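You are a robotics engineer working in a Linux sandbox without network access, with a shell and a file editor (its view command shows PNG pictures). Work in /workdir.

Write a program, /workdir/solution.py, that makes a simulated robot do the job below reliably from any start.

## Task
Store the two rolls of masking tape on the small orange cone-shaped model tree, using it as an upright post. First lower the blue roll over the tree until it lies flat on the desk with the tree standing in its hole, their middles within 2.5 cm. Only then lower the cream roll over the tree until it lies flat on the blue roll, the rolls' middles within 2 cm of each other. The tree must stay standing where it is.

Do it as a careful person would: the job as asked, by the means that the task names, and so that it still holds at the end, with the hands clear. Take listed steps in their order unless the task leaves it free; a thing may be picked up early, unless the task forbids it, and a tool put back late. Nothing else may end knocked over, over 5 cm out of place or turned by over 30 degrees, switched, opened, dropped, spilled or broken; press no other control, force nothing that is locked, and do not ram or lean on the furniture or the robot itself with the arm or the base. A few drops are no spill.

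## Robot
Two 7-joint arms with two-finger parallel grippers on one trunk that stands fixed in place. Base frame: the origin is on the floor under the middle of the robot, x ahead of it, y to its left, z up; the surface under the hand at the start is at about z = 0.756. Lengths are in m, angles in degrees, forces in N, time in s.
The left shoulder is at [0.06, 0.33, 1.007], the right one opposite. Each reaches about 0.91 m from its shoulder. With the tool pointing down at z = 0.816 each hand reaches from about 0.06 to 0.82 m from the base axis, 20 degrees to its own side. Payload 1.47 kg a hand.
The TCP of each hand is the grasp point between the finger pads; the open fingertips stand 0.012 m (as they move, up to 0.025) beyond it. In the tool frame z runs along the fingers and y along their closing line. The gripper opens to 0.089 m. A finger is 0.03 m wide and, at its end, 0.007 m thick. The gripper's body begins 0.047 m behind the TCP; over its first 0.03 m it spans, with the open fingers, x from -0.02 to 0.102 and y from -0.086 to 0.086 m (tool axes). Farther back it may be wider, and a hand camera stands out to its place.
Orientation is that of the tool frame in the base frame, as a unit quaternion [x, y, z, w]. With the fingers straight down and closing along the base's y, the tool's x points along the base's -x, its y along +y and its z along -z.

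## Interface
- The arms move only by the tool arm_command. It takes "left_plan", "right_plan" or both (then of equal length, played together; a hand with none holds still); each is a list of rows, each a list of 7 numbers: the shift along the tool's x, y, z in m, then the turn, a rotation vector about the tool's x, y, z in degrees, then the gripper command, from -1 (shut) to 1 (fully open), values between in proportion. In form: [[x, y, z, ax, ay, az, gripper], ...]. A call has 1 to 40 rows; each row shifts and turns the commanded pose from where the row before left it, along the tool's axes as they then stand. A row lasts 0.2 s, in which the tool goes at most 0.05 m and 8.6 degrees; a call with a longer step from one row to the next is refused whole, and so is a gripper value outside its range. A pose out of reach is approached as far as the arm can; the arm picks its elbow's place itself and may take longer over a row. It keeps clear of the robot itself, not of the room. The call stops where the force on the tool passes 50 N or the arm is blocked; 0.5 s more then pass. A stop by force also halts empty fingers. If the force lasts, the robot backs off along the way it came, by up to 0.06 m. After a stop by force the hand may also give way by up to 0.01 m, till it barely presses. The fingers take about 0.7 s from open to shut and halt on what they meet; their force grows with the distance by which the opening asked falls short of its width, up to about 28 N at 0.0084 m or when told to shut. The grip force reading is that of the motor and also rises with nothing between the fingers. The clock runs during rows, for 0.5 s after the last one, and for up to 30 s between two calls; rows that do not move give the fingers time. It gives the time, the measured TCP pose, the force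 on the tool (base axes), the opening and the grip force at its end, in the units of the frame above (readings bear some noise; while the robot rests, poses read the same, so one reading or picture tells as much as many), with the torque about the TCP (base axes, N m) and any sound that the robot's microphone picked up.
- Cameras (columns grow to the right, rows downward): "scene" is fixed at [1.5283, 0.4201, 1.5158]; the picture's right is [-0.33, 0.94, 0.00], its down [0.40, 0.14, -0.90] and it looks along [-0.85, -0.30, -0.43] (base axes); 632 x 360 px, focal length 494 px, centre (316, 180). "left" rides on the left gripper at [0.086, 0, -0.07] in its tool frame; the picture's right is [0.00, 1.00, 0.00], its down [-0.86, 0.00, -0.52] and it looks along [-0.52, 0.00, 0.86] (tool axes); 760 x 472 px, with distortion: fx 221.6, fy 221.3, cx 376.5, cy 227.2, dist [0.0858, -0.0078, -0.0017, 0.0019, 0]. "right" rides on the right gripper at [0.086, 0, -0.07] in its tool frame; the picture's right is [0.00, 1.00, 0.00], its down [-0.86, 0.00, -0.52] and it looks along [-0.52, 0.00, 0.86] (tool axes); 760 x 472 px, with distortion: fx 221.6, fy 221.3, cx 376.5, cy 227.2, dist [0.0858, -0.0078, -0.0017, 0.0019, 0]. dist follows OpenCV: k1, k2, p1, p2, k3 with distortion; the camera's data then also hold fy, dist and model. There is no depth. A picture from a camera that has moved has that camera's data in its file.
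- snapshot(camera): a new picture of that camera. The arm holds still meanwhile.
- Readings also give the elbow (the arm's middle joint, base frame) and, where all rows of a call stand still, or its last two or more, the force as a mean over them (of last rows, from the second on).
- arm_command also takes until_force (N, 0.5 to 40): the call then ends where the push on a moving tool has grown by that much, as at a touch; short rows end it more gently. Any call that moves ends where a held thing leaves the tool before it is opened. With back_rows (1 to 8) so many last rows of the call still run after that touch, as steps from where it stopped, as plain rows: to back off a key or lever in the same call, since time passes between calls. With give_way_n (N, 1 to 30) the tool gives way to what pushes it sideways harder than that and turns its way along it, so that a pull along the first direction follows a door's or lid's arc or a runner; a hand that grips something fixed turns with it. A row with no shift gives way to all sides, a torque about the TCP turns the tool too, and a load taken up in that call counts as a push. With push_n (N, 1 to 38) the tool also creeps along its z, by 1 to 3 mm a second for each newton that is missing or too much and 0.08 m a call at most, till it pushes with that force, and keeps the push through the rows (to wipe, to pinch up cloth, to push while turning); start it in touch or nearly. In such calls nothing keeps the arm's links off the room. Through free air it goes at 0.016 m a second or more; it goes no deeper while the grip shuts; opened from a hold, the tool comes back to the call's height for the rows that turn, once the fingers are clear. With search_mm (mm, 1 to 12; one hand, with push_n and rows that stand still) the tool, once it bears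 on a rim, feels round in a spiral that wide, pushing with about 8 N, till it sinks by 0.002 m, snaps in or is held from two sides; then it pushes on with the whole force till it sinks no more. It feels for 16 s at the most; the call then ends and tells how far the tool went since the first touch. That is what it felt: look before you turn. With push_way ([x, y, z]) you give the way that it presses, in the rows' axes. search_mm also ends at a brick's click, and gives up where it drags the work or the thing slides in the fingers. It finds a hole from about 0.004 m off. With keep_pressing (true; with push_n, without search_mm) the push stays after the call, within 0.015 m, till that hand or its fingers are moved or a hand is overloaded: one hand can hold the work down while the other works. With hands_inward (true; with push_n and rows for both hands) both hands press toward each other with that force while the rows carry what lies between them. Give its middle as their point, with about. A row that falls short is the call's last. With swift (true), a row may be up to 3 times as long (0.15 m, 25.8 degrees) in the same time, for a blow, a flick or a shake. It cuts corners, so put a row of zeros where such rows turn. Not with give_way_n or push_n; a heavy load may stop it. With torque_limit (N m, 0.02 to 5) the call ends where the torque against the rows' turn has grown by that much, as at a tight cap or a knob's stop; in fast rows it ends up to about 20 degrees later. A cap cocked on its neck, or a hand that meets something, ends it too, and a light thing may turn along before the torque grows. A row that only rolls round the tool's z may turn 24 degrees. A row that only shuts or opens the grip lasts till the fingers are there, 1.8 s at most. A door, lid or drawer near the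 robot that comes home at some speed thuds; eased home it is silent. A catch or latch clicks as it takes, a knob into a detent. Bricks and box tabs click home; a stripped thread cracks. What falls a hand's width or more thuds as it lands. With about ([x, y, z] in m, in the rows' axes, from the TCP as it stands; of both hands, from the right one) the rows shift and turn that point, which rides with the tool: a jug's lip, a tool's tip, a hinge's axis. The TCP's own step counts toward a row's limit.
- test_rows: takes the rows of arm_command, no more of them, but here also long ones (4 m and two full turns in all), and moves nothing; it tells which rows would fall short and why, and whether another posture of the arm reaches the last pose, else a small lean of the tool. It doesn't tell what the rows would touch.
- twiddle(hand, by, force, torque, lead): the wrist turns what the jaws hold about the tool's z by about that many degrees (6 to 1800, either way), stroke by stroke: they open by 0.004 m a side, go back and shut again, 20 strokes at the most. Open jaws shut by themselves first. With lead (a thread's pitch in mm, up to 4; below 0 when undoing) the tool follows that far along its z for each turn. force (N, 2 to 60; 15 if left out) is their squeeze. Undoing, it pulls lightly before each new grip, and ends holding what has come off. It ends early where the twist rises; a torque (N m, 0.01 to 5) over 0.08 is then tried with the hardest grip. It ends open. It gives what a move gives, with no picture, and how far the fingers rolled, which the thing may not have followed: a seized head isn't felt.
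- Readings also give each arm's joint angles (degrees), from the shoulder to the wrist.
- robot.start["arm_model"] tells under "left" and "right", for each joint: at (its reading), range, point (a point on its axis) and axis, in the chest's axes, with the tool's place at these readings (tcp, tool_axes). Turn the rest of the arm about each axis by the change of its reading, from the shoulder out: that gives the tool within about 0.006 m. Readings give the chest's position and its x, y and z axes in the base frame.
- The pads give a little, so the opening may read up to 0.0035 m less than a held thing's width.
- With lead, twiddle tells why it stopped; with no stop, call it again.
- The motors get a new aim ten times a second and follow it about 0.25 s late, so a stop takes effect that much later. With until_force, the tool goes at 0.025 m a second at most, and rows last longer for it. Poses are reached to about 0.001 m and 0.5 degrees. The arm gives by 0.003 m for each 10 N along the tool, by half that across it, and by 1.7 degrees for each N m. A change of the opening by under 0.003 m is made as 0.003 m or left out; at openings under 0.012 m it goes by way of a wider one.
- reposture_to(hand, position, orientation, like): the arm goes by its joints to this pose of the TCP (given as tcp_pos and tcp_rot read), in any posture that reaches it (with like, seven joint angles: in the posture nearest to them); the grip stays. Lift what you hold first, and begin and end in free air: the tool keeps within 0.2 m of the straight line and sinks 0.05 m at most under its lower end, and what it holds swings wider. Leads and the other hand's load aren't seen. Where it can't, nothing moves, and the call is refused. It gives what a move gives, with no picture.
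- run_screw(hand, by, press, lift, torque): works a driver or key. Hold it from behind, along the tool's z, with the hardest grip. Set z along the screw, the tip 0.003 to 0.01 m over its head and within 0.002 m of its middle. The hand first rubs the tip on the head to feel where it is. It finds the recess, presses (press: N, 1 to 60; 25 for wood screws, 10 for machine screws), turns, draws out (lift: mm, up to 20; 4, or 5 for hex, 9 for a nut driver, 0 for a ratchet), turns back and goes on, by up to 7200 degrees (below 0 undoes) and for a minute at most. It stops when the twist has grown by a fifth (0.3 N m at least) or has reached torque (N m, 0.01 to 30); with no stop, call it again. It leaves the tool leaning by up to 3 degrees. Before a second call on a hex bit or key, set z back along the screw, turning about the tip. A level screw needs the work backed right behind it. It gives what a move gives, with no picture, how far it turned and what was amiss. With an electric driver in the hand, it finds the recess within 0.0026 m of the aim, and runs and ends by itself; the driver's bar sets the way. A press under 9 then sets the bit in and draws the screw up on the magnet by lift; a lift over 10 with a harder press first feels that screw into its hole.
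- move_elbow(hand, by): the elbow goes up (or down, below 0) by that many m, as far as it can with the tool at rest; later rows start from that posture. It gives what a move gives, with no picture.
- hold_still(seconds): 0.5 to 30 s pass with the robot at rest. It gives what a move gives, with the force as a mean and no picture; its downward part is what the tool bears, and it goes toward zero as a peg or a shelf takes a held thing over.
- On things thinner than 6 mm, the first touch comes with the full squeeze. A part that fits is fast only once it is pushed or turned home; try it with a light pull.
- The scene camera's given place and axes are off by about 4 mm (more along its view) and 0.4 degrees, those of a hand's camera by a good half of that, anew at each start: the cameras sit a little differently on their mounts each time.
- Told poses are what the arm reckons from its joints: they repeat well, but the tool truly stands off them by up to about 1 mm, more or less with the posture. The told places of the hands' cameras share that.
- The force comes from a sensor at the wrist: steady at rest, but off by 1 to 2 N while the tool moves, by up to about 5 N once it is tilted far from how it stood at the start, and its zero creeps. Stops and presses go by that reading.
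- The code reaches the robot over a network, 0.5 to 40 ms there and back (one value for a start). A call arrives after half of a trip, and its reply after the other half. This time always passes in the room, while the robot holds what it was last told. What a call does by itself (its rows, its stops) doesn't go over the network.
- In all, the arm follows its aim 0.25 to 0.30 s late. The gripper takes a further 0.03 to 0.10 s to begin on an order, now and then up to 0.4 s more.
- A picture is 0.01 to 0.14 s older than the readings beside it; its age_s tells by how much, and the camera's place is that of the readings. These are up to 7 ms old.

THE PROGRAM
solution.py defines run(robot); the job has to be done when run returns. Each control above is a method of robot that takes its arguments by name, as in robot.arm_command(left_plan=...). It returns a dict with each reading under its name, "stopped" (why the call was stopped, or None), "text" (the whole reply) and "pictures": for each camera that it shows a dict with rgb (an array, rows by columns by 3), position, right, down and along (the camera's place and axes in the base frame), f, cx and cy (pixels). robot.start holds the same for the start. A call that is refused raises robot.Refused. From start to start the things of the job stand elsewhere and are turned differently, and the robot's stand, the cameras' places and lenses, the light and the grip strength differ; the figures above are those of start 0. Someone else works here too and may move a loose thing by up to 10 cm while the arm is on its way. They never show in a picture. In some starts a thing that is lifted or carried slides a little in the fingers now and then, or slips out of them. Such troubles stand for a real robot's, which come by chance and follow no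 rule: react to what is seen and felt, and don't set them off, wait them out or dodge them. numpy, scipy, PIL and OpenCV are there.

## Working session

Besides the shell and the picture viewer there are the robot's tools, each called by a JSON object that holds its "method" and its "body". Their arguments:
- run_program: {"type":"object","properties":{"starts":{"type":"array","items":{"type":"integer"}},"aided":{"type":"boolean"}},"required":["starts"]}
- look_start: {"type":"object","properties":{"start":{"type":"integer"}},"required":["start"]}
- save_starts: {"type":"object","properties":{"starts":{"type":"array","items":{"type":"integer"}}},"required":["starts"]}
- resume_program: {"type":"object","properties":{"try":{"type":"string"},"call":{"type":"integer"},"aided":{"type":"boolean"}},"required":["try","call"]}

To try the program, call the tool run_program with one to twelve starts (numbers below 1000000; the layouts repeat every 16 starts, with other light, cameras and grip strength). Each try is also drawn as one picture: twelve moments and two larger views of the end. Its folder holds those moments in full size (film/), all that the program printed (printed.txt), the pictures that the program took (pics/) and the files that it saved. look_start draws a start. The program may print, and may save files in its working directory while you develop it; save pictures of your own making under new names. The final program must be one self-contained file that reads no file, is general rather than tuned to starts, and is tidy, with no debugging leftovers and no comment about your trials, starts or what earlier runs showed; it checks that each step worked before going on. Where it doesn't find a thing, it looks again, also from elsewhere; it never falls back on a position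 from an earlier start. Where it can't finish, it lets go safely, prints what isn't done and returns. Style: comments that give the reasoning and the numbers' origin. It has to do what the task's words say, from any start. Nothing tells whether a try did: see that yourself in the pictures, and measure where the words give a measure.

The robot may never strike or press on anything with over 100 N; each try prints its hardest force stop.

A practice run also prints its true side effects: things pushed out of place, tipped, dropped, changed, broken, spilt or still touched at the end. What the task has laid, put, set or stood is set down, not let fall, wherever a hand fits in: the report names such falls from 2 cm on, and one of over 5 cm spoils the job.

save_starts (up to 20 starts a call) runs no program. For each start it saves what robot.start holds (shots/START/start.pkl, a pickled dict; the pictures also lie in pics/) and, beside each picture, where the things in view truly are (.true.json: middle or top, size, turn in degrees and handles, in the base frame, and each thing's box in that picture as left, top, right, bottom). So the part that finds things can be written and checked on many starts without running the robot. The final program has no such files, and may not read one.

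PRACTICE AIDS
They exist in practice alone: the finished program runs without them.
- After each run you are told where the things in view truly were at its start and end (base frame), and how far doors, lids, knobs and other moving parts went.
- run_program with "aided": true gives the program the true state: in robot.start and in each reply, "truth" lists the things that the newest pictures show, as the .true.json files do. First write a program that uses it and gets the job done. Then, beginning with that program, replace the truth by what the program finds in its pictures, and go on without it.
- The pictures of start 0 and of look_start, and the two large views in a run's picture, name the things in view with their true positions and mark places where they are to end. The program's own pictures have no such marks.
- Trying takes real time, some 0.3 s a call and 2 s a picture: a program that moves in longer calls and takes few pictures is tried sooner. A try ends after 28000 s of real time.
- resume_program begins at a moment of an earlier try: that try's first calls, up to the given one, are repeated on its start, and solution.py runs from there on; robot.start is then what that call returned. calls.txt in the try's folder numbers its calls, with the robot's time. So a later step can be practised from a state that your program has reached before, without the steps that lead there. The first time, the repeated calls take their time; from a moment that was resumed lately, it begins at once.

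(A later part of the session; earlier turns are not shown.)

{"method": "run_program", "body": {"starts": [216,217,218,219,220,221,222,223]}}

```text
start 216: the program ran to its end; ended at 120 s after 90 calls; force stops 0; side effects: none; picture: runs/023_start216/film.png
truly, at the start (base frame, m): masking tape middle [0.39, 0.418, 0.768], turned -57.0 degrees; desk window side top [0.33, -0.01, 0.756], turned 90.0 degrees; masking tape middle [0.334, -0.096, 0.768], turned -97.0 degrees; model tree middle [0.385, 0.121, 0.796], turned 90.0 degrees; desk lamp arm middle [0.546, -0.134, 1.292], turned to 0.1 degrees (shut -15.0, open 35.0); model lorry middle [0.6, 0.382, 0.776], turned 90.0 degrees; calculator plus key middle [0.652, 0.062, 0.771], slid to -0.0 (shut 0.0, open 0.002); calculator equals key middle [0.652, 0.084, 0.771], slid to -0.0 (shut 0.0, open 0.002); calculator point key middle [0.652, 0.106, 0.771], slid to -0.0 (shut 0.0, open 0.002); calculator minus key middle [0.674, 0.062, 0.771], slid to -0.0 (shut 0.0, open 0.002); calculator three key middle [0.674, 0.084, 0.771], slid to -0.0 (shut 0.0, open 0.002); calculator zero key middle [0.652, 0.128, 0.771], slid to -0.0 (shut 0.0, open 0.002); calculator two key middle [0.674, 0.106, 0.771], slid to -0.0 (shut 0.0, open 0.002); calculator times key middle [0.696, 0.062, 0.771], slid to -0.0 (shut 0.0, open 0.002); calculator one key middle [0.674, 0.128, 0.771], slid to -0.0 (shut 0.0, open 0.002); calculator six key middle [0.696, 0.084, 0.771], slid to -0.0 (shut 0.0, open 0.002)
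truly, at the end (base frame, m): masking tape middle [0.376, 0.118, 0.768], turned -112.0 degrees; desk window side top [0.33, -0.01, 0.756], turned 90.0 degrees; masking tape middle [0.373, 0.119, 0.793], turned -103.0 degrees; model tree middle [0.385, 0.121, 0.796], turned 90.0 degrees; computer power button middle [0.542, -0.574, 0.891], slid to -0.0 (shut 0.0, open 0.002); desk lamp middle [0.555, -0.45, 1.041], turned 90.0 degrees; desk lamp switch middle [0.592, -0.42, 0.783], turned to -0.0 degrees (shut 0.0, open 40.0); model lorry middle [0.6, 0.382, 0.776], turned 90.0 degrees; computer middle [0.613, -0.8, 0.983], turned 121.0 degrees; mug middle [0.72, -0.25, 0.803], turned -70.0 degrees
truly, parts that move: desk lamp arm turns from -15 (shut) to 35 (open) degrees: 0.1 at the start, 0.1 to 0.1 on the way, 0.1 at the end; calculator plus key slides from 0 (shut) to 2 (open) mm: -0 at the start, -0 to -0 on the way, -0 at the end; calculator equals key slides from 0 (shut) to 2 (open) mm: -0 at the start, -0 to -0 on the way, -0 at the end; calculator point key slides from 0 (shut) to 2 (open) mm: -0 at the start, -0 to -0 on the way, -0 at the end; calculator minus key slides from 0 (shut) to 2 (open) mm: -0 at the start, -0 to -0 on the way, -0 at the end; calculator three key slides from 0 (shut) to 2 (open) mm: -0 at the start, -0 to -0 on the way, -0 at the end; calculator zero key slides from 0 (shut) to 2 (open) mm: -0 at the start, -0 to -0 on the way, -0 at the end; calculator two key slides from 0 (shut) to 2 (open) mm: -0 at the start, -0 to -0 on the way, -0 at the end
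The blue roll lies flat round the tree, within 13 mm of the tree's middle.
cream roll: it has moved
The cream roll lies flat round the tree, within 10 mm of the blue roll's middle.
Both rolls are stored on the tree.

start 217: the program ran to its end; ended at 121 s after 80 calls; force stops 0; side effects: none; picture: runs/023_start217/film.png
truly, at the start (base frame, m): masking tape middle [0.41, 0.358, 0.768], turned -40.0 degrees; desk window side top [0.33, -0.01, 0.756], turned 90.0 degrees; masking tape middle [0.257, -0.345, 0.768], turned -110.0 degrees; model tree middle [0.373, -0.178, 0.796], turned 90.0 degrees; desk lamp arm middle [0.546, -0.134, 1.292], turned to 0.1 degrees (shut -15.0, open 35.0); desk lamp middle [0.555, -0.45, 1.041], turned 90.0 degrees; calculator equals key middle [0.652, 0.084, 0.771], slid to -0.0 (shut 0.0, open 0.002); calculator point key middle [0.652, 0.106, 0.771], slid to -0.0 (shut 0.0, open 0.002); calculator plus key middle [0.652, 0.062, 0.771], slid to -0.0 (shut 0.0, open 0.002); calculator zero key middle [0.652, 0.128, 0.771], slid to -0.0 (shut 0.0, open 0.002); model lorry middle [0.552, 0.31, 0.776], turned 90.0 degrees; computer power button middle [0.542, -0.574, 0.891], slid to -0.0 (shut 0.0, open 0.002); desk lamp switch middle [0.592, -0.42, 0.783], turned to -0.0 degrees (shut 0.0, open 40.0); calculator three key middle [0.674, 0.084, 0.771], slid to -0.0 (shut 0.0, open 0.002); calculator two key middle [0.674, 0.106, 0.771], slid to -0.0 (shut 0.0, open 0.002); calculator minus key middle [0.674, 0.062, 0.771], slid to -0.0 (shut 0.0, open 0.002)
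truly, at the end (base frame, m): masking tape middle [0.366, -0.173, 0.768], turned -47.0 degrees; desk window side top [0.33, -0.01, 0.756], turned 90.0 degrees; masking tape middle [0.366, -0.172, 0.793], turned -53.0 degrees; model tree middle [0.373, -0.178, 0.796], turned 90.0 degrees; computer power button middle [0.542, -0.574, 0.891], slid to -0.0 (shut 0.0, open 0.002); desk lamp middle [0.555, -0.45, 1.041], turned 90.0 degrees; desk lamp switch middle [0.592, -0.42, 0.783], turned to -0.0 degrees (shut 0.0, open 40.0); model lorry middle [0.552, 0.31, 0.776], turned 90.0 degrees; computer middle [0.613, -0.8, 0.983], turned 121.0 degrees; mug middle [0.72, -0.25, 0.803], turned -70.0 degrees
truly, parts that move: desk lamp arm turns from -15 (shut) to 35 (open) degrees: 0.1 at the start, 0.1 to 0.1 on the way, 0.1 at the end; calculator equals key slides from 0 (shut) to 2 (open) mm: -0 at the start, -0 to -0 on the way, -0 at the end; calculator point key slides from 0 (shut) to 2 (open) mm: -0 at the start, -0 to -0 on the way, -0 at the end; calculator plus key slides from 0 (shut) to 2 (open) mm: -0 at the start, -0 to -0 on the way, -0 at the end; calculator zero key slides from 0 (shut) to 2 (open) mm: -0 at the start, -0 to -0 on the way, -0 at the end; computer power button slides from 0 (shut) to 2 (open) mm: -0 at the start, -0 to -0 on the way, -0 at the end; desk lamp switch turns from 0 (shut) to 40 (open) degrees: -0 at the start, -0 to -0 on the way, -0 at the end; calculator three key slides from 0 (shut) to 2 (open) mm: -0 at the start, -0 to -0 on the way, -0 at the end
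The blue roll lies flat round the tree, within 10 mm of the tree's middle.
The cream roll lies flat round the tree, within 10 mm of the blue roll's middle.
Both rolls are stored on the tree.

start 218: the program ran to its end; ended at 115 s after 87 calls; force stops 0; side effects: none; picture: runs/023_start218/film.png
truly, at the start (base frame, m): masking tape middle [0.488, 0.315, 0.768], turned 178.0 degrees; desk window side top [0.38, -0.01, 0.756], turned 90.0 degrees; masking tape middle [0.343, -0.107, 0.768], turned 137.0 degrees; model tree middle [0.385, 0.104, 0.796], turned 90.0 degrees; calculator plus key middle [0.702, 0.062, 0.771], slid to -0.0 (shut 0.0, open 0.002); calculator equals key middle [0.702, 0.084, 0.771], slid to -0.0 (shut 0.0, open 0.002); calculator point key middle [0.702, 0.106, 0.771], slid to -0.0 (shut 0.0, open 0.002); calculator minus key middle [0.724, 0.062, 0.771], slid to -0.0 (shut 0.0, open 0.002); calculator three key middle [0.724, 0.084, 0.771], slid to -0.0 (shut 0.0, open 0.002); calculator zero key middle [0.702, 0.128, 0.771], slid to -0.0 (shut 0.0, open 0.002)
truly, at the end (base frame, m): masking tape middle [0.376, 0.104, 0.768], turned -180.0 degrees; desk window side top [0.38, -0.01, 0.756], turned 90.0 degrees; masking tape middle [0.376, 0.104, 0.793], turned 152.0 degrees; model tree middle [0.385, 0.104, 0.796], turned 90.0 degrees; desk lamp middle [0.605, -0.45, 1.041], turned 90.0 degrees; desk lamp switch middle [0.642, -0.42, 0.783], turned to -0.0 degrees (shut 0.0, open 40.0)
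truly, parts that move: calculator plus key slides from 0 (shut) to 2 (open) mm: -0 at the start, -0 to -0 on the way, -0 at the end; calculator equals key slides from 0 (shut) to 2 (open) mm: -0 at the start, -0 to -0 on the way, -0 at the end; calculator point key slides from 0 (shut) to 2 (open) mm: -0 at the start, -0 to -0 on the way, -0 at the end; calculator minus key slides from 0 (shut) to 2 (open) mm: -0 at the start, -0 to -0 on the way, -0 at the end; calculator three key slides from 0 (shut) to 2 (open) mm: -0 at the start, -0 to -0 on the way, -0 at the end; calculator zero key slides from 0 (shut) to 2 (open) mm: -0 at the start, -0 to -0 on the way, -0 at the end; calculator one key slides from 0 (shut) to 2 (open) mm: -0 at the start, -0 to -0 on the way, -0 at the end; calculator two key slides from 0 (shut) to 2 (open) mm: -0 at the start, -0 to -0 on the way, -0 at the end
The blue roll lies flat round the tree, within 10 mm of the tree's middle.
cream roll: it has moved
The cream roll lies flat round the tree, within 10 mm of the blue roll's middle.
Both rolls are stored on the tree.

start 219: the program ran to its end; ended at 166 s after 124 calls; force stops 0; side effects: none; picture: runs/023_start219/film.png
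truly, at the start (base frame, m): masking tape middle [0.366, -0.037, 0.768], turned 177.0 degrees; desk window side top [0.38, -0.06, 0.756], turned 90.0 degrees; masking tape middle [0.487, -0.192, 0.768], turned 33.0 degrees; model tree middle [0.315, -0.336, 0.796], turned 90.0 degrees; computer power button middle [0.592, -0.625, 0.891], slid to -0.0 (shut 0.0, open 0.002); desk lamp arm middle [0.596, -0.184, 1.292], turned to 0.1 degrees (shut -15.0, open 35.0); desk lamp middle [0.605, -0.5, 1.041], turned 90.0 degrees; desk lamp switch middle [0.642, -0.47, 0.783], turned to -0.0 degrees (shut 0.0, open 40.0); calculator plus key middle [0.702, 0.012, 0.771], slid to -0.0 (shut 0.0, open 0.002); calculator equals key middle [0.702, 0.034, 0.771], slid to -0.0 (shut 0.0, open 0.002); calculator point key middle [0.702, 0.056, 0.771], slid to -0.0 (shut 0.0, open 0.002); computer middle [0.663, -0.85, 0.983], turned 121.0 degrees; calculator zero key middle [0.702, 0.078, 0.771], slid to -0.0 (shut 0.0, open 0.002); model lorry middle [0.65, 0.175, 0.776], turned 90.0 degrees
truly, at the end (base frame, m): masking tape middle [0.321, -0.329, 0.768], turned 105.0 degrees; desk window side top [0.38, -0.06, 0.756], turned 90.0 degrees; masking tape middle [0.321, -0.328, 0.793], turned -27.0 degrees; model tree middle [0.315, -0.336, 0.796], turned 90.0 degrees; computer power button middle [0.592, -0.625, 0.891], slid to -0.0 (shut 0.0, open 0.002); desk lamp middle [0.605, -0.5, 1.041], turned 90.0 degrees; desk lamp switch middle [0.642, -0.47, 0.783], turned to -0.0 degrees (shut 0.0, open 40.0); model lorry middle [0.65, 0.175, 0.776], turned 90.0 degrees
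truly, parts that move: computer power button slides from 0 (shut) to 2 (open) mm: -0 at the start, -0 to -0 on the way, -0 at the end; desk lamp arm turns from -15 (shut) to 35 (open) degrees: 0.1 at the start, 0.1 to 0.1 on the way, 0.1 at the end; desk lamp switch turns from 0 (shut) to 40 (open) degrees: -0 at the start, -0 to -0 on the way, -0 at the end; calculator plus key slides from 0 (shut) to 2 (open) mm: -0 at the start, -0 to -0 on the way, -0 at the end; calculator equals key slides from 0 (shut) to 2 (open) mm: -0 at the start, -0 to -0 on the way, -0 at the end; calculator point key slides from 0 (shut) to 2 (open) mm: -0 at the start, -0 to -0 on the way, -0 at the end; calculator zero key slides from 0 (shut) to 2 (open) mm: -0 at the start, -0 to -0 on the way, -0 at the end; calculator minus key slides from 0 (shut) to 2 (open) mm: -0 at the start, -0 to -0 on the way, -0 at the end
blue roll: it has moved
The blue roll lies flat round the tree, within 10 mm of the tree's middle.
cream roll: it isn't in the fingers
cream roll: it isn't in the fingers
The cream roll lies flat round the tree, within 10 mm of the blue roll's middle.
Both rolls are stored on the tree.

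start 220: the program ran to its end; ended at 111 s after 79 calls; force stops 0; side effects: none; picture: runs/023_start220/film.png
truly, at the start (base frame, m): masking tape middle [0.474, 0.417, 0.768], turned -113.0 degrees; desk window side top [0.38, -0.01, 0.756], turned 90.0 degrees; masking tape middle [0.412, -0.114, 0.768], turned 53.0 degrees; model tree middle [0.405, 0.142, 0.796], turned 90.0 degrees; desk lamp arm middle [0.596, -0.134, 1.292], turned to 0.1 degrees (shut -15.0, open 35.0); calculator plus key middle [0.702, 0.062, 0.771], slid to -0.0 (shut 0.0, open 0.002); calculator equals key middle [0.702, 0.084, 0.771], slid to -0.0 (shut 0.0, open 0.002); calculator minus key middle [0.724, 0.062, 0.771], slid to -0.0 (shut 0.0, open 0.002); calculator point key middle [0.702, 0.106, 0.771], slid to -0.0 (shut 0.0, open 0.002); calculator three key middle [0.724, 0.084, 0.771], slid to -0.0 (shut 0.0, open 0.002); calculator zero key middle [0.702, 0.128, 0.771], slid to -0.0 (shut 0.0, open 0.002); calculator two key middle [0.724, 0.106, 0.771], slid to -0.0 (shut 0.0, open 0.002); calculator times key middle [0.746, 0.062, 0.771], slid to -0.0 (shut 0.0, open 0.002); calculator six key middle [0.746, 0.084, 0.771], slid to -0.0 (shut 0.0, open 0.002); calculator one key middle [0.724, 0.128, 0.771], slid to -0.0 (shut 0.0, open 0.002); calculator five key middle [0.746, 0.106, 0.771], slid to -0.0 (shut 0.0, open 0.002)
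truly, at the end (base frame, m): masking tape middle [0.395, 0.137, 0.768], turned -112.0 degrees; desk window side top [0.38, -0.01, 0.756], turned 90.0 degrees; masking tape middle [0.392, 0.138, 0.793], turned 51.0 degrees; model tree middle [0.403, 0.143, 0.796], turned 91.0 degrees; desk lamp middle [0.605, -0.45, 1.041], turned 90.0 degrees; desk lamp switch middle [0.642, -0.42, 0.783], turned to -0.0 degrees (shut 0.0, open 40.0); model lorry middle [0.65, 0.427, 0.776], turned 90.0 degrees
truly, parts that move: desk lamp arm turns from -15 (shut) to 35 (open) degrees: 0.1 at the start, 0.1 to 0.1 on the way, 0.1 at the end; calculator plus key slides from 0 (shut) to 2 (open) mm: -0 at the start, -0 to -0 on the way, -0 at the end; calculator equals key slides from 0 (shut) to 2 (open) mm: -0 at the start, -0 to -0 on the way, -0 at the end; calculator minus key slides from 0 (shut) to 2 (open) mm: -0 at the start, -0 to -0 on the way, -0 at the end; calculator point key slides from 0 (shut) to 2 (open) mm: -0 at the start, -0 to -0 on the way, -0 at the end; calculator three key slides from 0 (shut) to 2 (open) mm: -0 at the start, -0 to -0 on the way, -0 at the end; calculator zero key slides from 0 (shut) to 2 (open) mm: -0 at the start, -0 to -0 on the way, -0 at the end; calculator two key slides from 0 (shut) to 2 (open) mm: -0 at the start, -0 to -0 on the way, -0 at the end
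The blue roll lies flat round the tree, within 14 mm of the tree's middle.
The cream roll lies flat round the tree, within 10 mm of the blue roll's middle.
Both rolls are stored on the tree.

start 221: the program ran to its end; ended at 133 s after 95 calls; force stops 0; side effects: none; picture: runs/023_start221/film.png
truly, at the start (base frame, m): masking tape middle [0.325, 0.298, 0.768], turned -171.0 degrees; desk window side top [0.38, -0.06, 0.756], turned 90.0 degrees; masking tape middle [0.462, -0.322, 0.768], turned 26.0 degrees; model tree middle [0.415, -0.006, 0.796], turned 90.0 degrees; model lorry middle [0.538, 0.26, 0.776], turned 90.0 degrees; calculator zero key middle [0.702, 0.078, 0.771], slid to -0.0 (shut 0.0, open 0.002); calculator point key middle [0.702, 0.056, 0.771], slid to -0.0 (shut 0.0, open 0.002); calculator equals key middle [0.702, 0.034, 0.771], slid to -0.0 (shut 0.0, open 0.002); calculator one key middle [0.724, 0.078, 0.771], slid to -0.0 (shut 0.0, open 0.002); calculator plus key middle [0.702, 0.012, 0.771], slid to -0.0 (shut 0.0, open 0.002); calculator two key middle [0.724, 0.056, 0.771], slid to -0.0 (shut 0.0, open 0.002); calculator three key middle [0.724, 0.034, 0.771], slid to -0.0 (shut 0.0, open 0.002); calculator four key middle [0.746, 0.078, 0.771], slid to -0.0 (shut 0.0, open 0.002); calculator minus key middle [0.724, 0.012, 0.771], slid to -0.0 (shut 0.0, open 0.002); calculator five key middle [0.746, 0.056, 0.771], slid to -0.0 (shut 0.0, open 0.002); calculator six key middle [0.746, 0.034, 0.771], slid to -0.0 (shut 0.0, open 0.002)
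truly, at the end (base frame, m): masking tape middle [0.411, -0.016, 0.768], turned 128.0 degrees; desk window side top [0.38, -0.06, 0.756], turned 90.0 degrees; masking tape middle [0.41, -0.017, 0.793], turned 29.0 degrees; model tree middle [0.415, -0.006, 0.796], turned 90.0 degrees; desk lamp middle [0.605, -0.5, 1.041], turned 90.0 degrees; model lorry middle [0.538, 0.26, 0.776], turned 90.0 degrees; desk lamp switch middle [0.642, -0.47, 0.783], turned to -0.0 degrees (shut 0.0, open 40.0)
truly, parts that move: calculator zero key slides from 0 (shut) to 2 (open) mm: -0 at the start, -0 to -0 on the way, -0 at the end; calculator point key slides from 0 (shut) to 2 (open) mm: -0 at the start, -0 to -0 on the way, -0 at the end; calculator equals key slides from 0 (shut) to 2 (open) mm: -0 at the start, -0 to -0 on the way, -0 at the end; calculator one key slides from 0 (shut) to 2 (open) mm: -0 at the start, -0 to -0 on the way, -0 at the end; calculator plus key slides from 0 (shut) to 2 (open) mm: -0 at the start, -0 to -0 on the way, -0 at the end; calculator two key slides from 0 (shut) to 2 (open) mm: -0 at the start, -0 to -0 on the way, -0 at the end; calculator three key slides from 0 (shut) to 2 (open) mm: -0 at the start, -0 to -0 on the way, -0 at the end; calculator four key slides from 0 (shut) to 2 (open) mm: -0 at the start, -0 to -0 on the way, -0 at the end
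The blue roll lies flat round the tree, within 11 mm of the tree's middle.
cream roll: it isn't in the fingers
The cream roll lies flat round the tree, within 10 mm of the blue roll's middle.
Both rolls are stored on the tree.

start 222: the program ran to its end; ended at 126 s after 91 calls; force stops 0; side effects: none; picture: runs/023_start222/film.png
truly, at the start (base frame, m): masking tape middle [0.421, 0.229, 0.768], turned -59.0 degrees; desk window side top [0.43, -0.06, 0.756], turned 90.0 degrees; masking tape middle [0.411, -0.289, 0.768], turned 56.0 degrees; model tree middle [0.394, -0.093, 0.796], turned 90.0 degrees; model lorry middle [0.578, 0.26, 0.776], turned 90.0 degrees; desk lamp arm middle [0.646, -0.184, 1.292], turned to 0.1 degrees (shut -15.0, open 35.0); calculator zero key middle [0.752, 0.078, 0.771], slid to -0.0 (shut 0.0, open 0.002); calculator point key middle [0.752, 0.056, 0.771], slid to -0.0 (shut 0.0, open 0.002); calculator equals key middle [0.752, 0.034, 0.771], slid to -0.0 (shut 0.0, open 0.002); calculator plus key middle [0.752, 0.012, 0.771], slid to -0.0 (shut 0.0, open 0.002); calculator one key middle [0.774, 0.078, 0.771], slid to -0.0 (shut 0.0, open 0.002); calculator two key middle [0.774, 0.056, 0.771], slid to -0.0 (shut 0.0, open 0.002); calculator three key middle [0.774, 0.034, 0.771], slid to -0.0 (shut 0.0, open 0.002); calculator minus key middle [0.774, 0.012, 0.771], slid to -0.0 (shut 0.0, open 0.002); calculator four key middle [0.796, 0.078, 0.771], slid to -0.0 (shut 0.0, open 0.002); calculator five key middle [0.796, 0.056, 0.771], slid to -0.0 (shut 0.0, open 0.002)
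truly, at the end (base frame, m): masking tape middle [0.386, -0.098, 0.768], turned -91.0 degrees; desk window side top [0.43, -0.06, 0.756], turned 90.0 degrees; masking tape middle [0.383, -0.099, 0.793], turned 149.0 degrees; model tree middle [0.394, -0.093, 0.796], turned 90.0 degrees; computer power button middle [0.642, -0.624, 0.891], slid to -0.0 (shut 0.0, open 0.002); desk lamp middle [0.655, -0.5, 1.041], turned 90.0 degrees; model lorry middle [0.578, 0.26, 0.776], turned 90.0 degrees; desk lamp switch middle [0.692, -0.47, 0.783], turned to -0.0 degrees (shut 0.0, open 40.0)
truly, parts that move: desk lamp arm turns from -15 (shut) to 35 (open) degrees: 0.1 at the start, 0.1 to 0.1 on the way, 0.1 at the end; calculator zero key slides from 0 (shut) to 2 (open) mm: -0 at the start, -0 to -0 on the way, -0 at the end; calculator point key slides from 0 (shut) to 2 (open) mm: -0 at the start, -0 to -0 on the way, -0 at the end; calculator equals key slides from 0 (shut) to 2 (open) mm: -0 at the start, -0 to -0 on the way, -0 at the end; calculator plus key slides from 0 (shut) to 2 (open) mm: -0 at the start, -0 to -0 on the way, -0 at the end; calculator one key slides from 0 (shut) to 2 (open) mm: -0 at the start, -0 to -0 on the way, -0 at the end; calculator two key slides from 0 (shut) to 2 (open) mm: -0 at the start, -0 to -0 on the way, -0 at the end; calculator three key slides from 0 (shut) to 2 (open) mm: -0 at the start, -0 to -0 on the way, -0 at the end
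The blue roll lies flat round the tree, within 11 mm of the tree's middle.
cream roll: it has moved
The cream roll lies flat round the tree, within 10 mm of the blue roll's middle.
Both rolls are stored on the tree.

start 223: the program ran to its end; ended at 124 s after 87 calls; force stops 0; side effects: none; picture: runs/023_start223/film.png
truly, at the start (base frame, m): masking tape middle [0.505, 0.474, 0.768], turned -85.0 degrees; desk window side top [0.38, -0.01, 0.756], turned 90.0 degrees; masking tape middle [0.482, -0.018, 0.768], turned -102.0 degrees; model tree middle [0.319, 0.265, 0.796], turned 90.0 degrees; calculator equals key middle [0.702, 0.084, 0.771], slid to -0.0 (shut 0.0, open 0.002); calculator plus key middle [0.702, 0.062, 0.771], slid to -0.0 (shut 0.0, open 0.002); calculator point key middle [0.702, 0.106, 0.771], slid to -0.0 (shut 0.0, open 0.002); calculator zero key middle [0.702, 0.128, 0.771], slid to -0.0 (shut 0.0, open 0.002); desk lamp arm middle [0.596, -0.134, 1.292], turned to 0.1 degrees (shut -15.0, open 35.0); model lorry middle [0.65, 0.477, 0.776], turned 90.0 degrees; calculator three key middle [0.724, 0.084, 0.771], slid to -0.0 (shut 0.0, open 0.002); calculator minus key middle [0.724, 0.062, 0.771], slid to -0.0 (shut 0.0, open 0.002); calculator two key middle [0.724, 0.106, 0.771], slid to -0.0 (shut 0.0, open 0.002); calculator one key middle [0.724, 0.128, 0.771], slid to -0.0 (shut 0.0, open 0.002); calculator six key middle [0.746, 0.084, 0.771], slid to -0.0 (shut 0.0, open 0.002); calculator times key middle [0.746, 0.062, 0.771], slid to -0.0 (shut 0.0, open 0.002)
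truly, at the end (base frame, m): masking tape middle [0.322, 0.254, 0.768], turned -42.0 degrees; desk window side top [0.38, -0.01, 0.756], turned 90.0 degrees; masking tape middle [0.318, 0.252, 0.793], turned -45.0 degrees; model tree middle [0.319, 0.265, 0.796], turned 90.0 degrees; desk lamp middle [0.605, -0.45, 1.041], turned 90.0 degrees; desk lamp switch middle [0.642, -0.42, 0.783], turned to -0.0 degrees (shut 0.0, open 40.0); model lorry middle [0.65, 0.477, 0.776], turned 90.0 degrees
truly, parts that move: calculator equals key slides from 0 (shut) to 2 (open) mm: -0 at the start, -0 to -0 on the way, -0 at the end; calculator plus key slides from 0 (shut) to 2 (open) mm: -0 at the start, -0 to -0 on the way, -0 at the end; calculator point key slides from 0 (shut) to 2 (open) mm: -0 at the start, -0 to -0 on the way, -0 at the end; calculator zero key slides from 0 (shut) to 2 (open) mm: -0 at the start, -0 to -0 on the way, -0 at the end; desk lamp arm turns from -15 (shut) to 35 (open) degrees: 0.1 at the start, 0.1 to 0.1 on the way, 0.1 at the end; calculator three key slides from 0 (shut) to 2 (open) mm: -0 at the start, -0 to -0 on the way, -0 at the end; calculator minus key slides from 0 (shut) to 2 (open) mm: -0 at the start, -0 to -0 on the way, -0 at the end; calculator two key slides from 0 (shut) to 2 (open) mm: -0 at the start, -0 to -0 on the way, -0 at the end
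blue roll: it has moved
The blue roll lies flat round the tree, within 12 mm of the tree's middle.
The cream roll lies flat round the tree, within 10 mm of the blue roll's middle.
Both rolls are stored on the tree.
```

```bash
cd /workdir; cmp solution.py runs/023_start223/solution.py && cmp solution.py dev/main.py && echo "solution.py is the version that was tried"; python3 - <<'E'
import numpy as np
a=np.array([(.371,-.095,.369,-.09,.379,-.089),(.452,.106,.449,.107,.459,.107),(.283,.174,.28,.173,.284,.184),(.401,.06,.399,.062,.41,.06),(.454,.015,.453,.017,.464,.015),(.378,.115,.376,.113,.387,.113),(.465,.203,.463,.203,.474,.208),(.41,.188,.409,.187,.412,.199),
(.376,.118,.373,.119,.385,.121),(.366,-.173,.366,-.172,.373,-.178),(.376,.104,.376,.104,.385,.104),(.321,-.329,.321,-.328,.315,-.336),(.395,.137,.392,.138,.403,.143),(.411,-.016,.41,-.017,.415,-.006),(.386,-.098,.383,-.099,.394,-.093),(.322,.254,.318,.252,.319,.265)])
b=1000*np.hypot(*(a[:,:2]-a[:,4:]).T); c=1000*np.hypot(*(a[:,:2]-a[:,2:4]).T)
print(len(a),'blue-tree mm',b.min().round(1),b.max().round(1),'cream-blue mm',c.min().round(1),c.max().round(1))
E
grep -c "isn't in the fingers" runs/02[23]_*/printed.txt | grep -v ":0"
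```

```text
solution.py is the version that was tried
16 blue-tree mm 7.1 11.4 cream-blue mm 0.0 5.4
runs/022_start209/printed.txt:1
runs/023_start219/printed.txt:2
runs/023_start221/printed.txt:1
```

View /workdir/runs/023_start219/film.png

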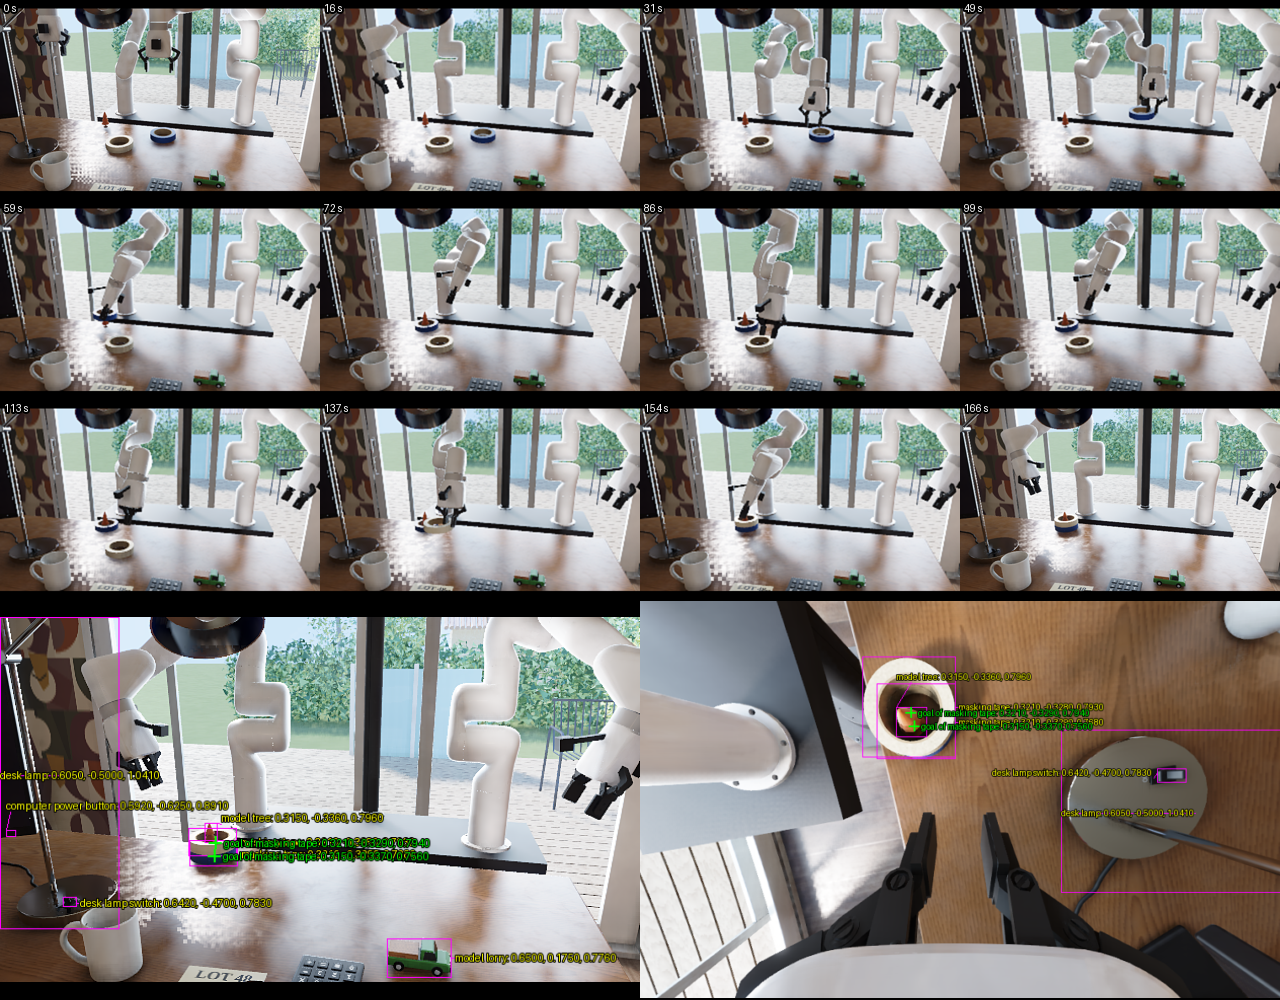

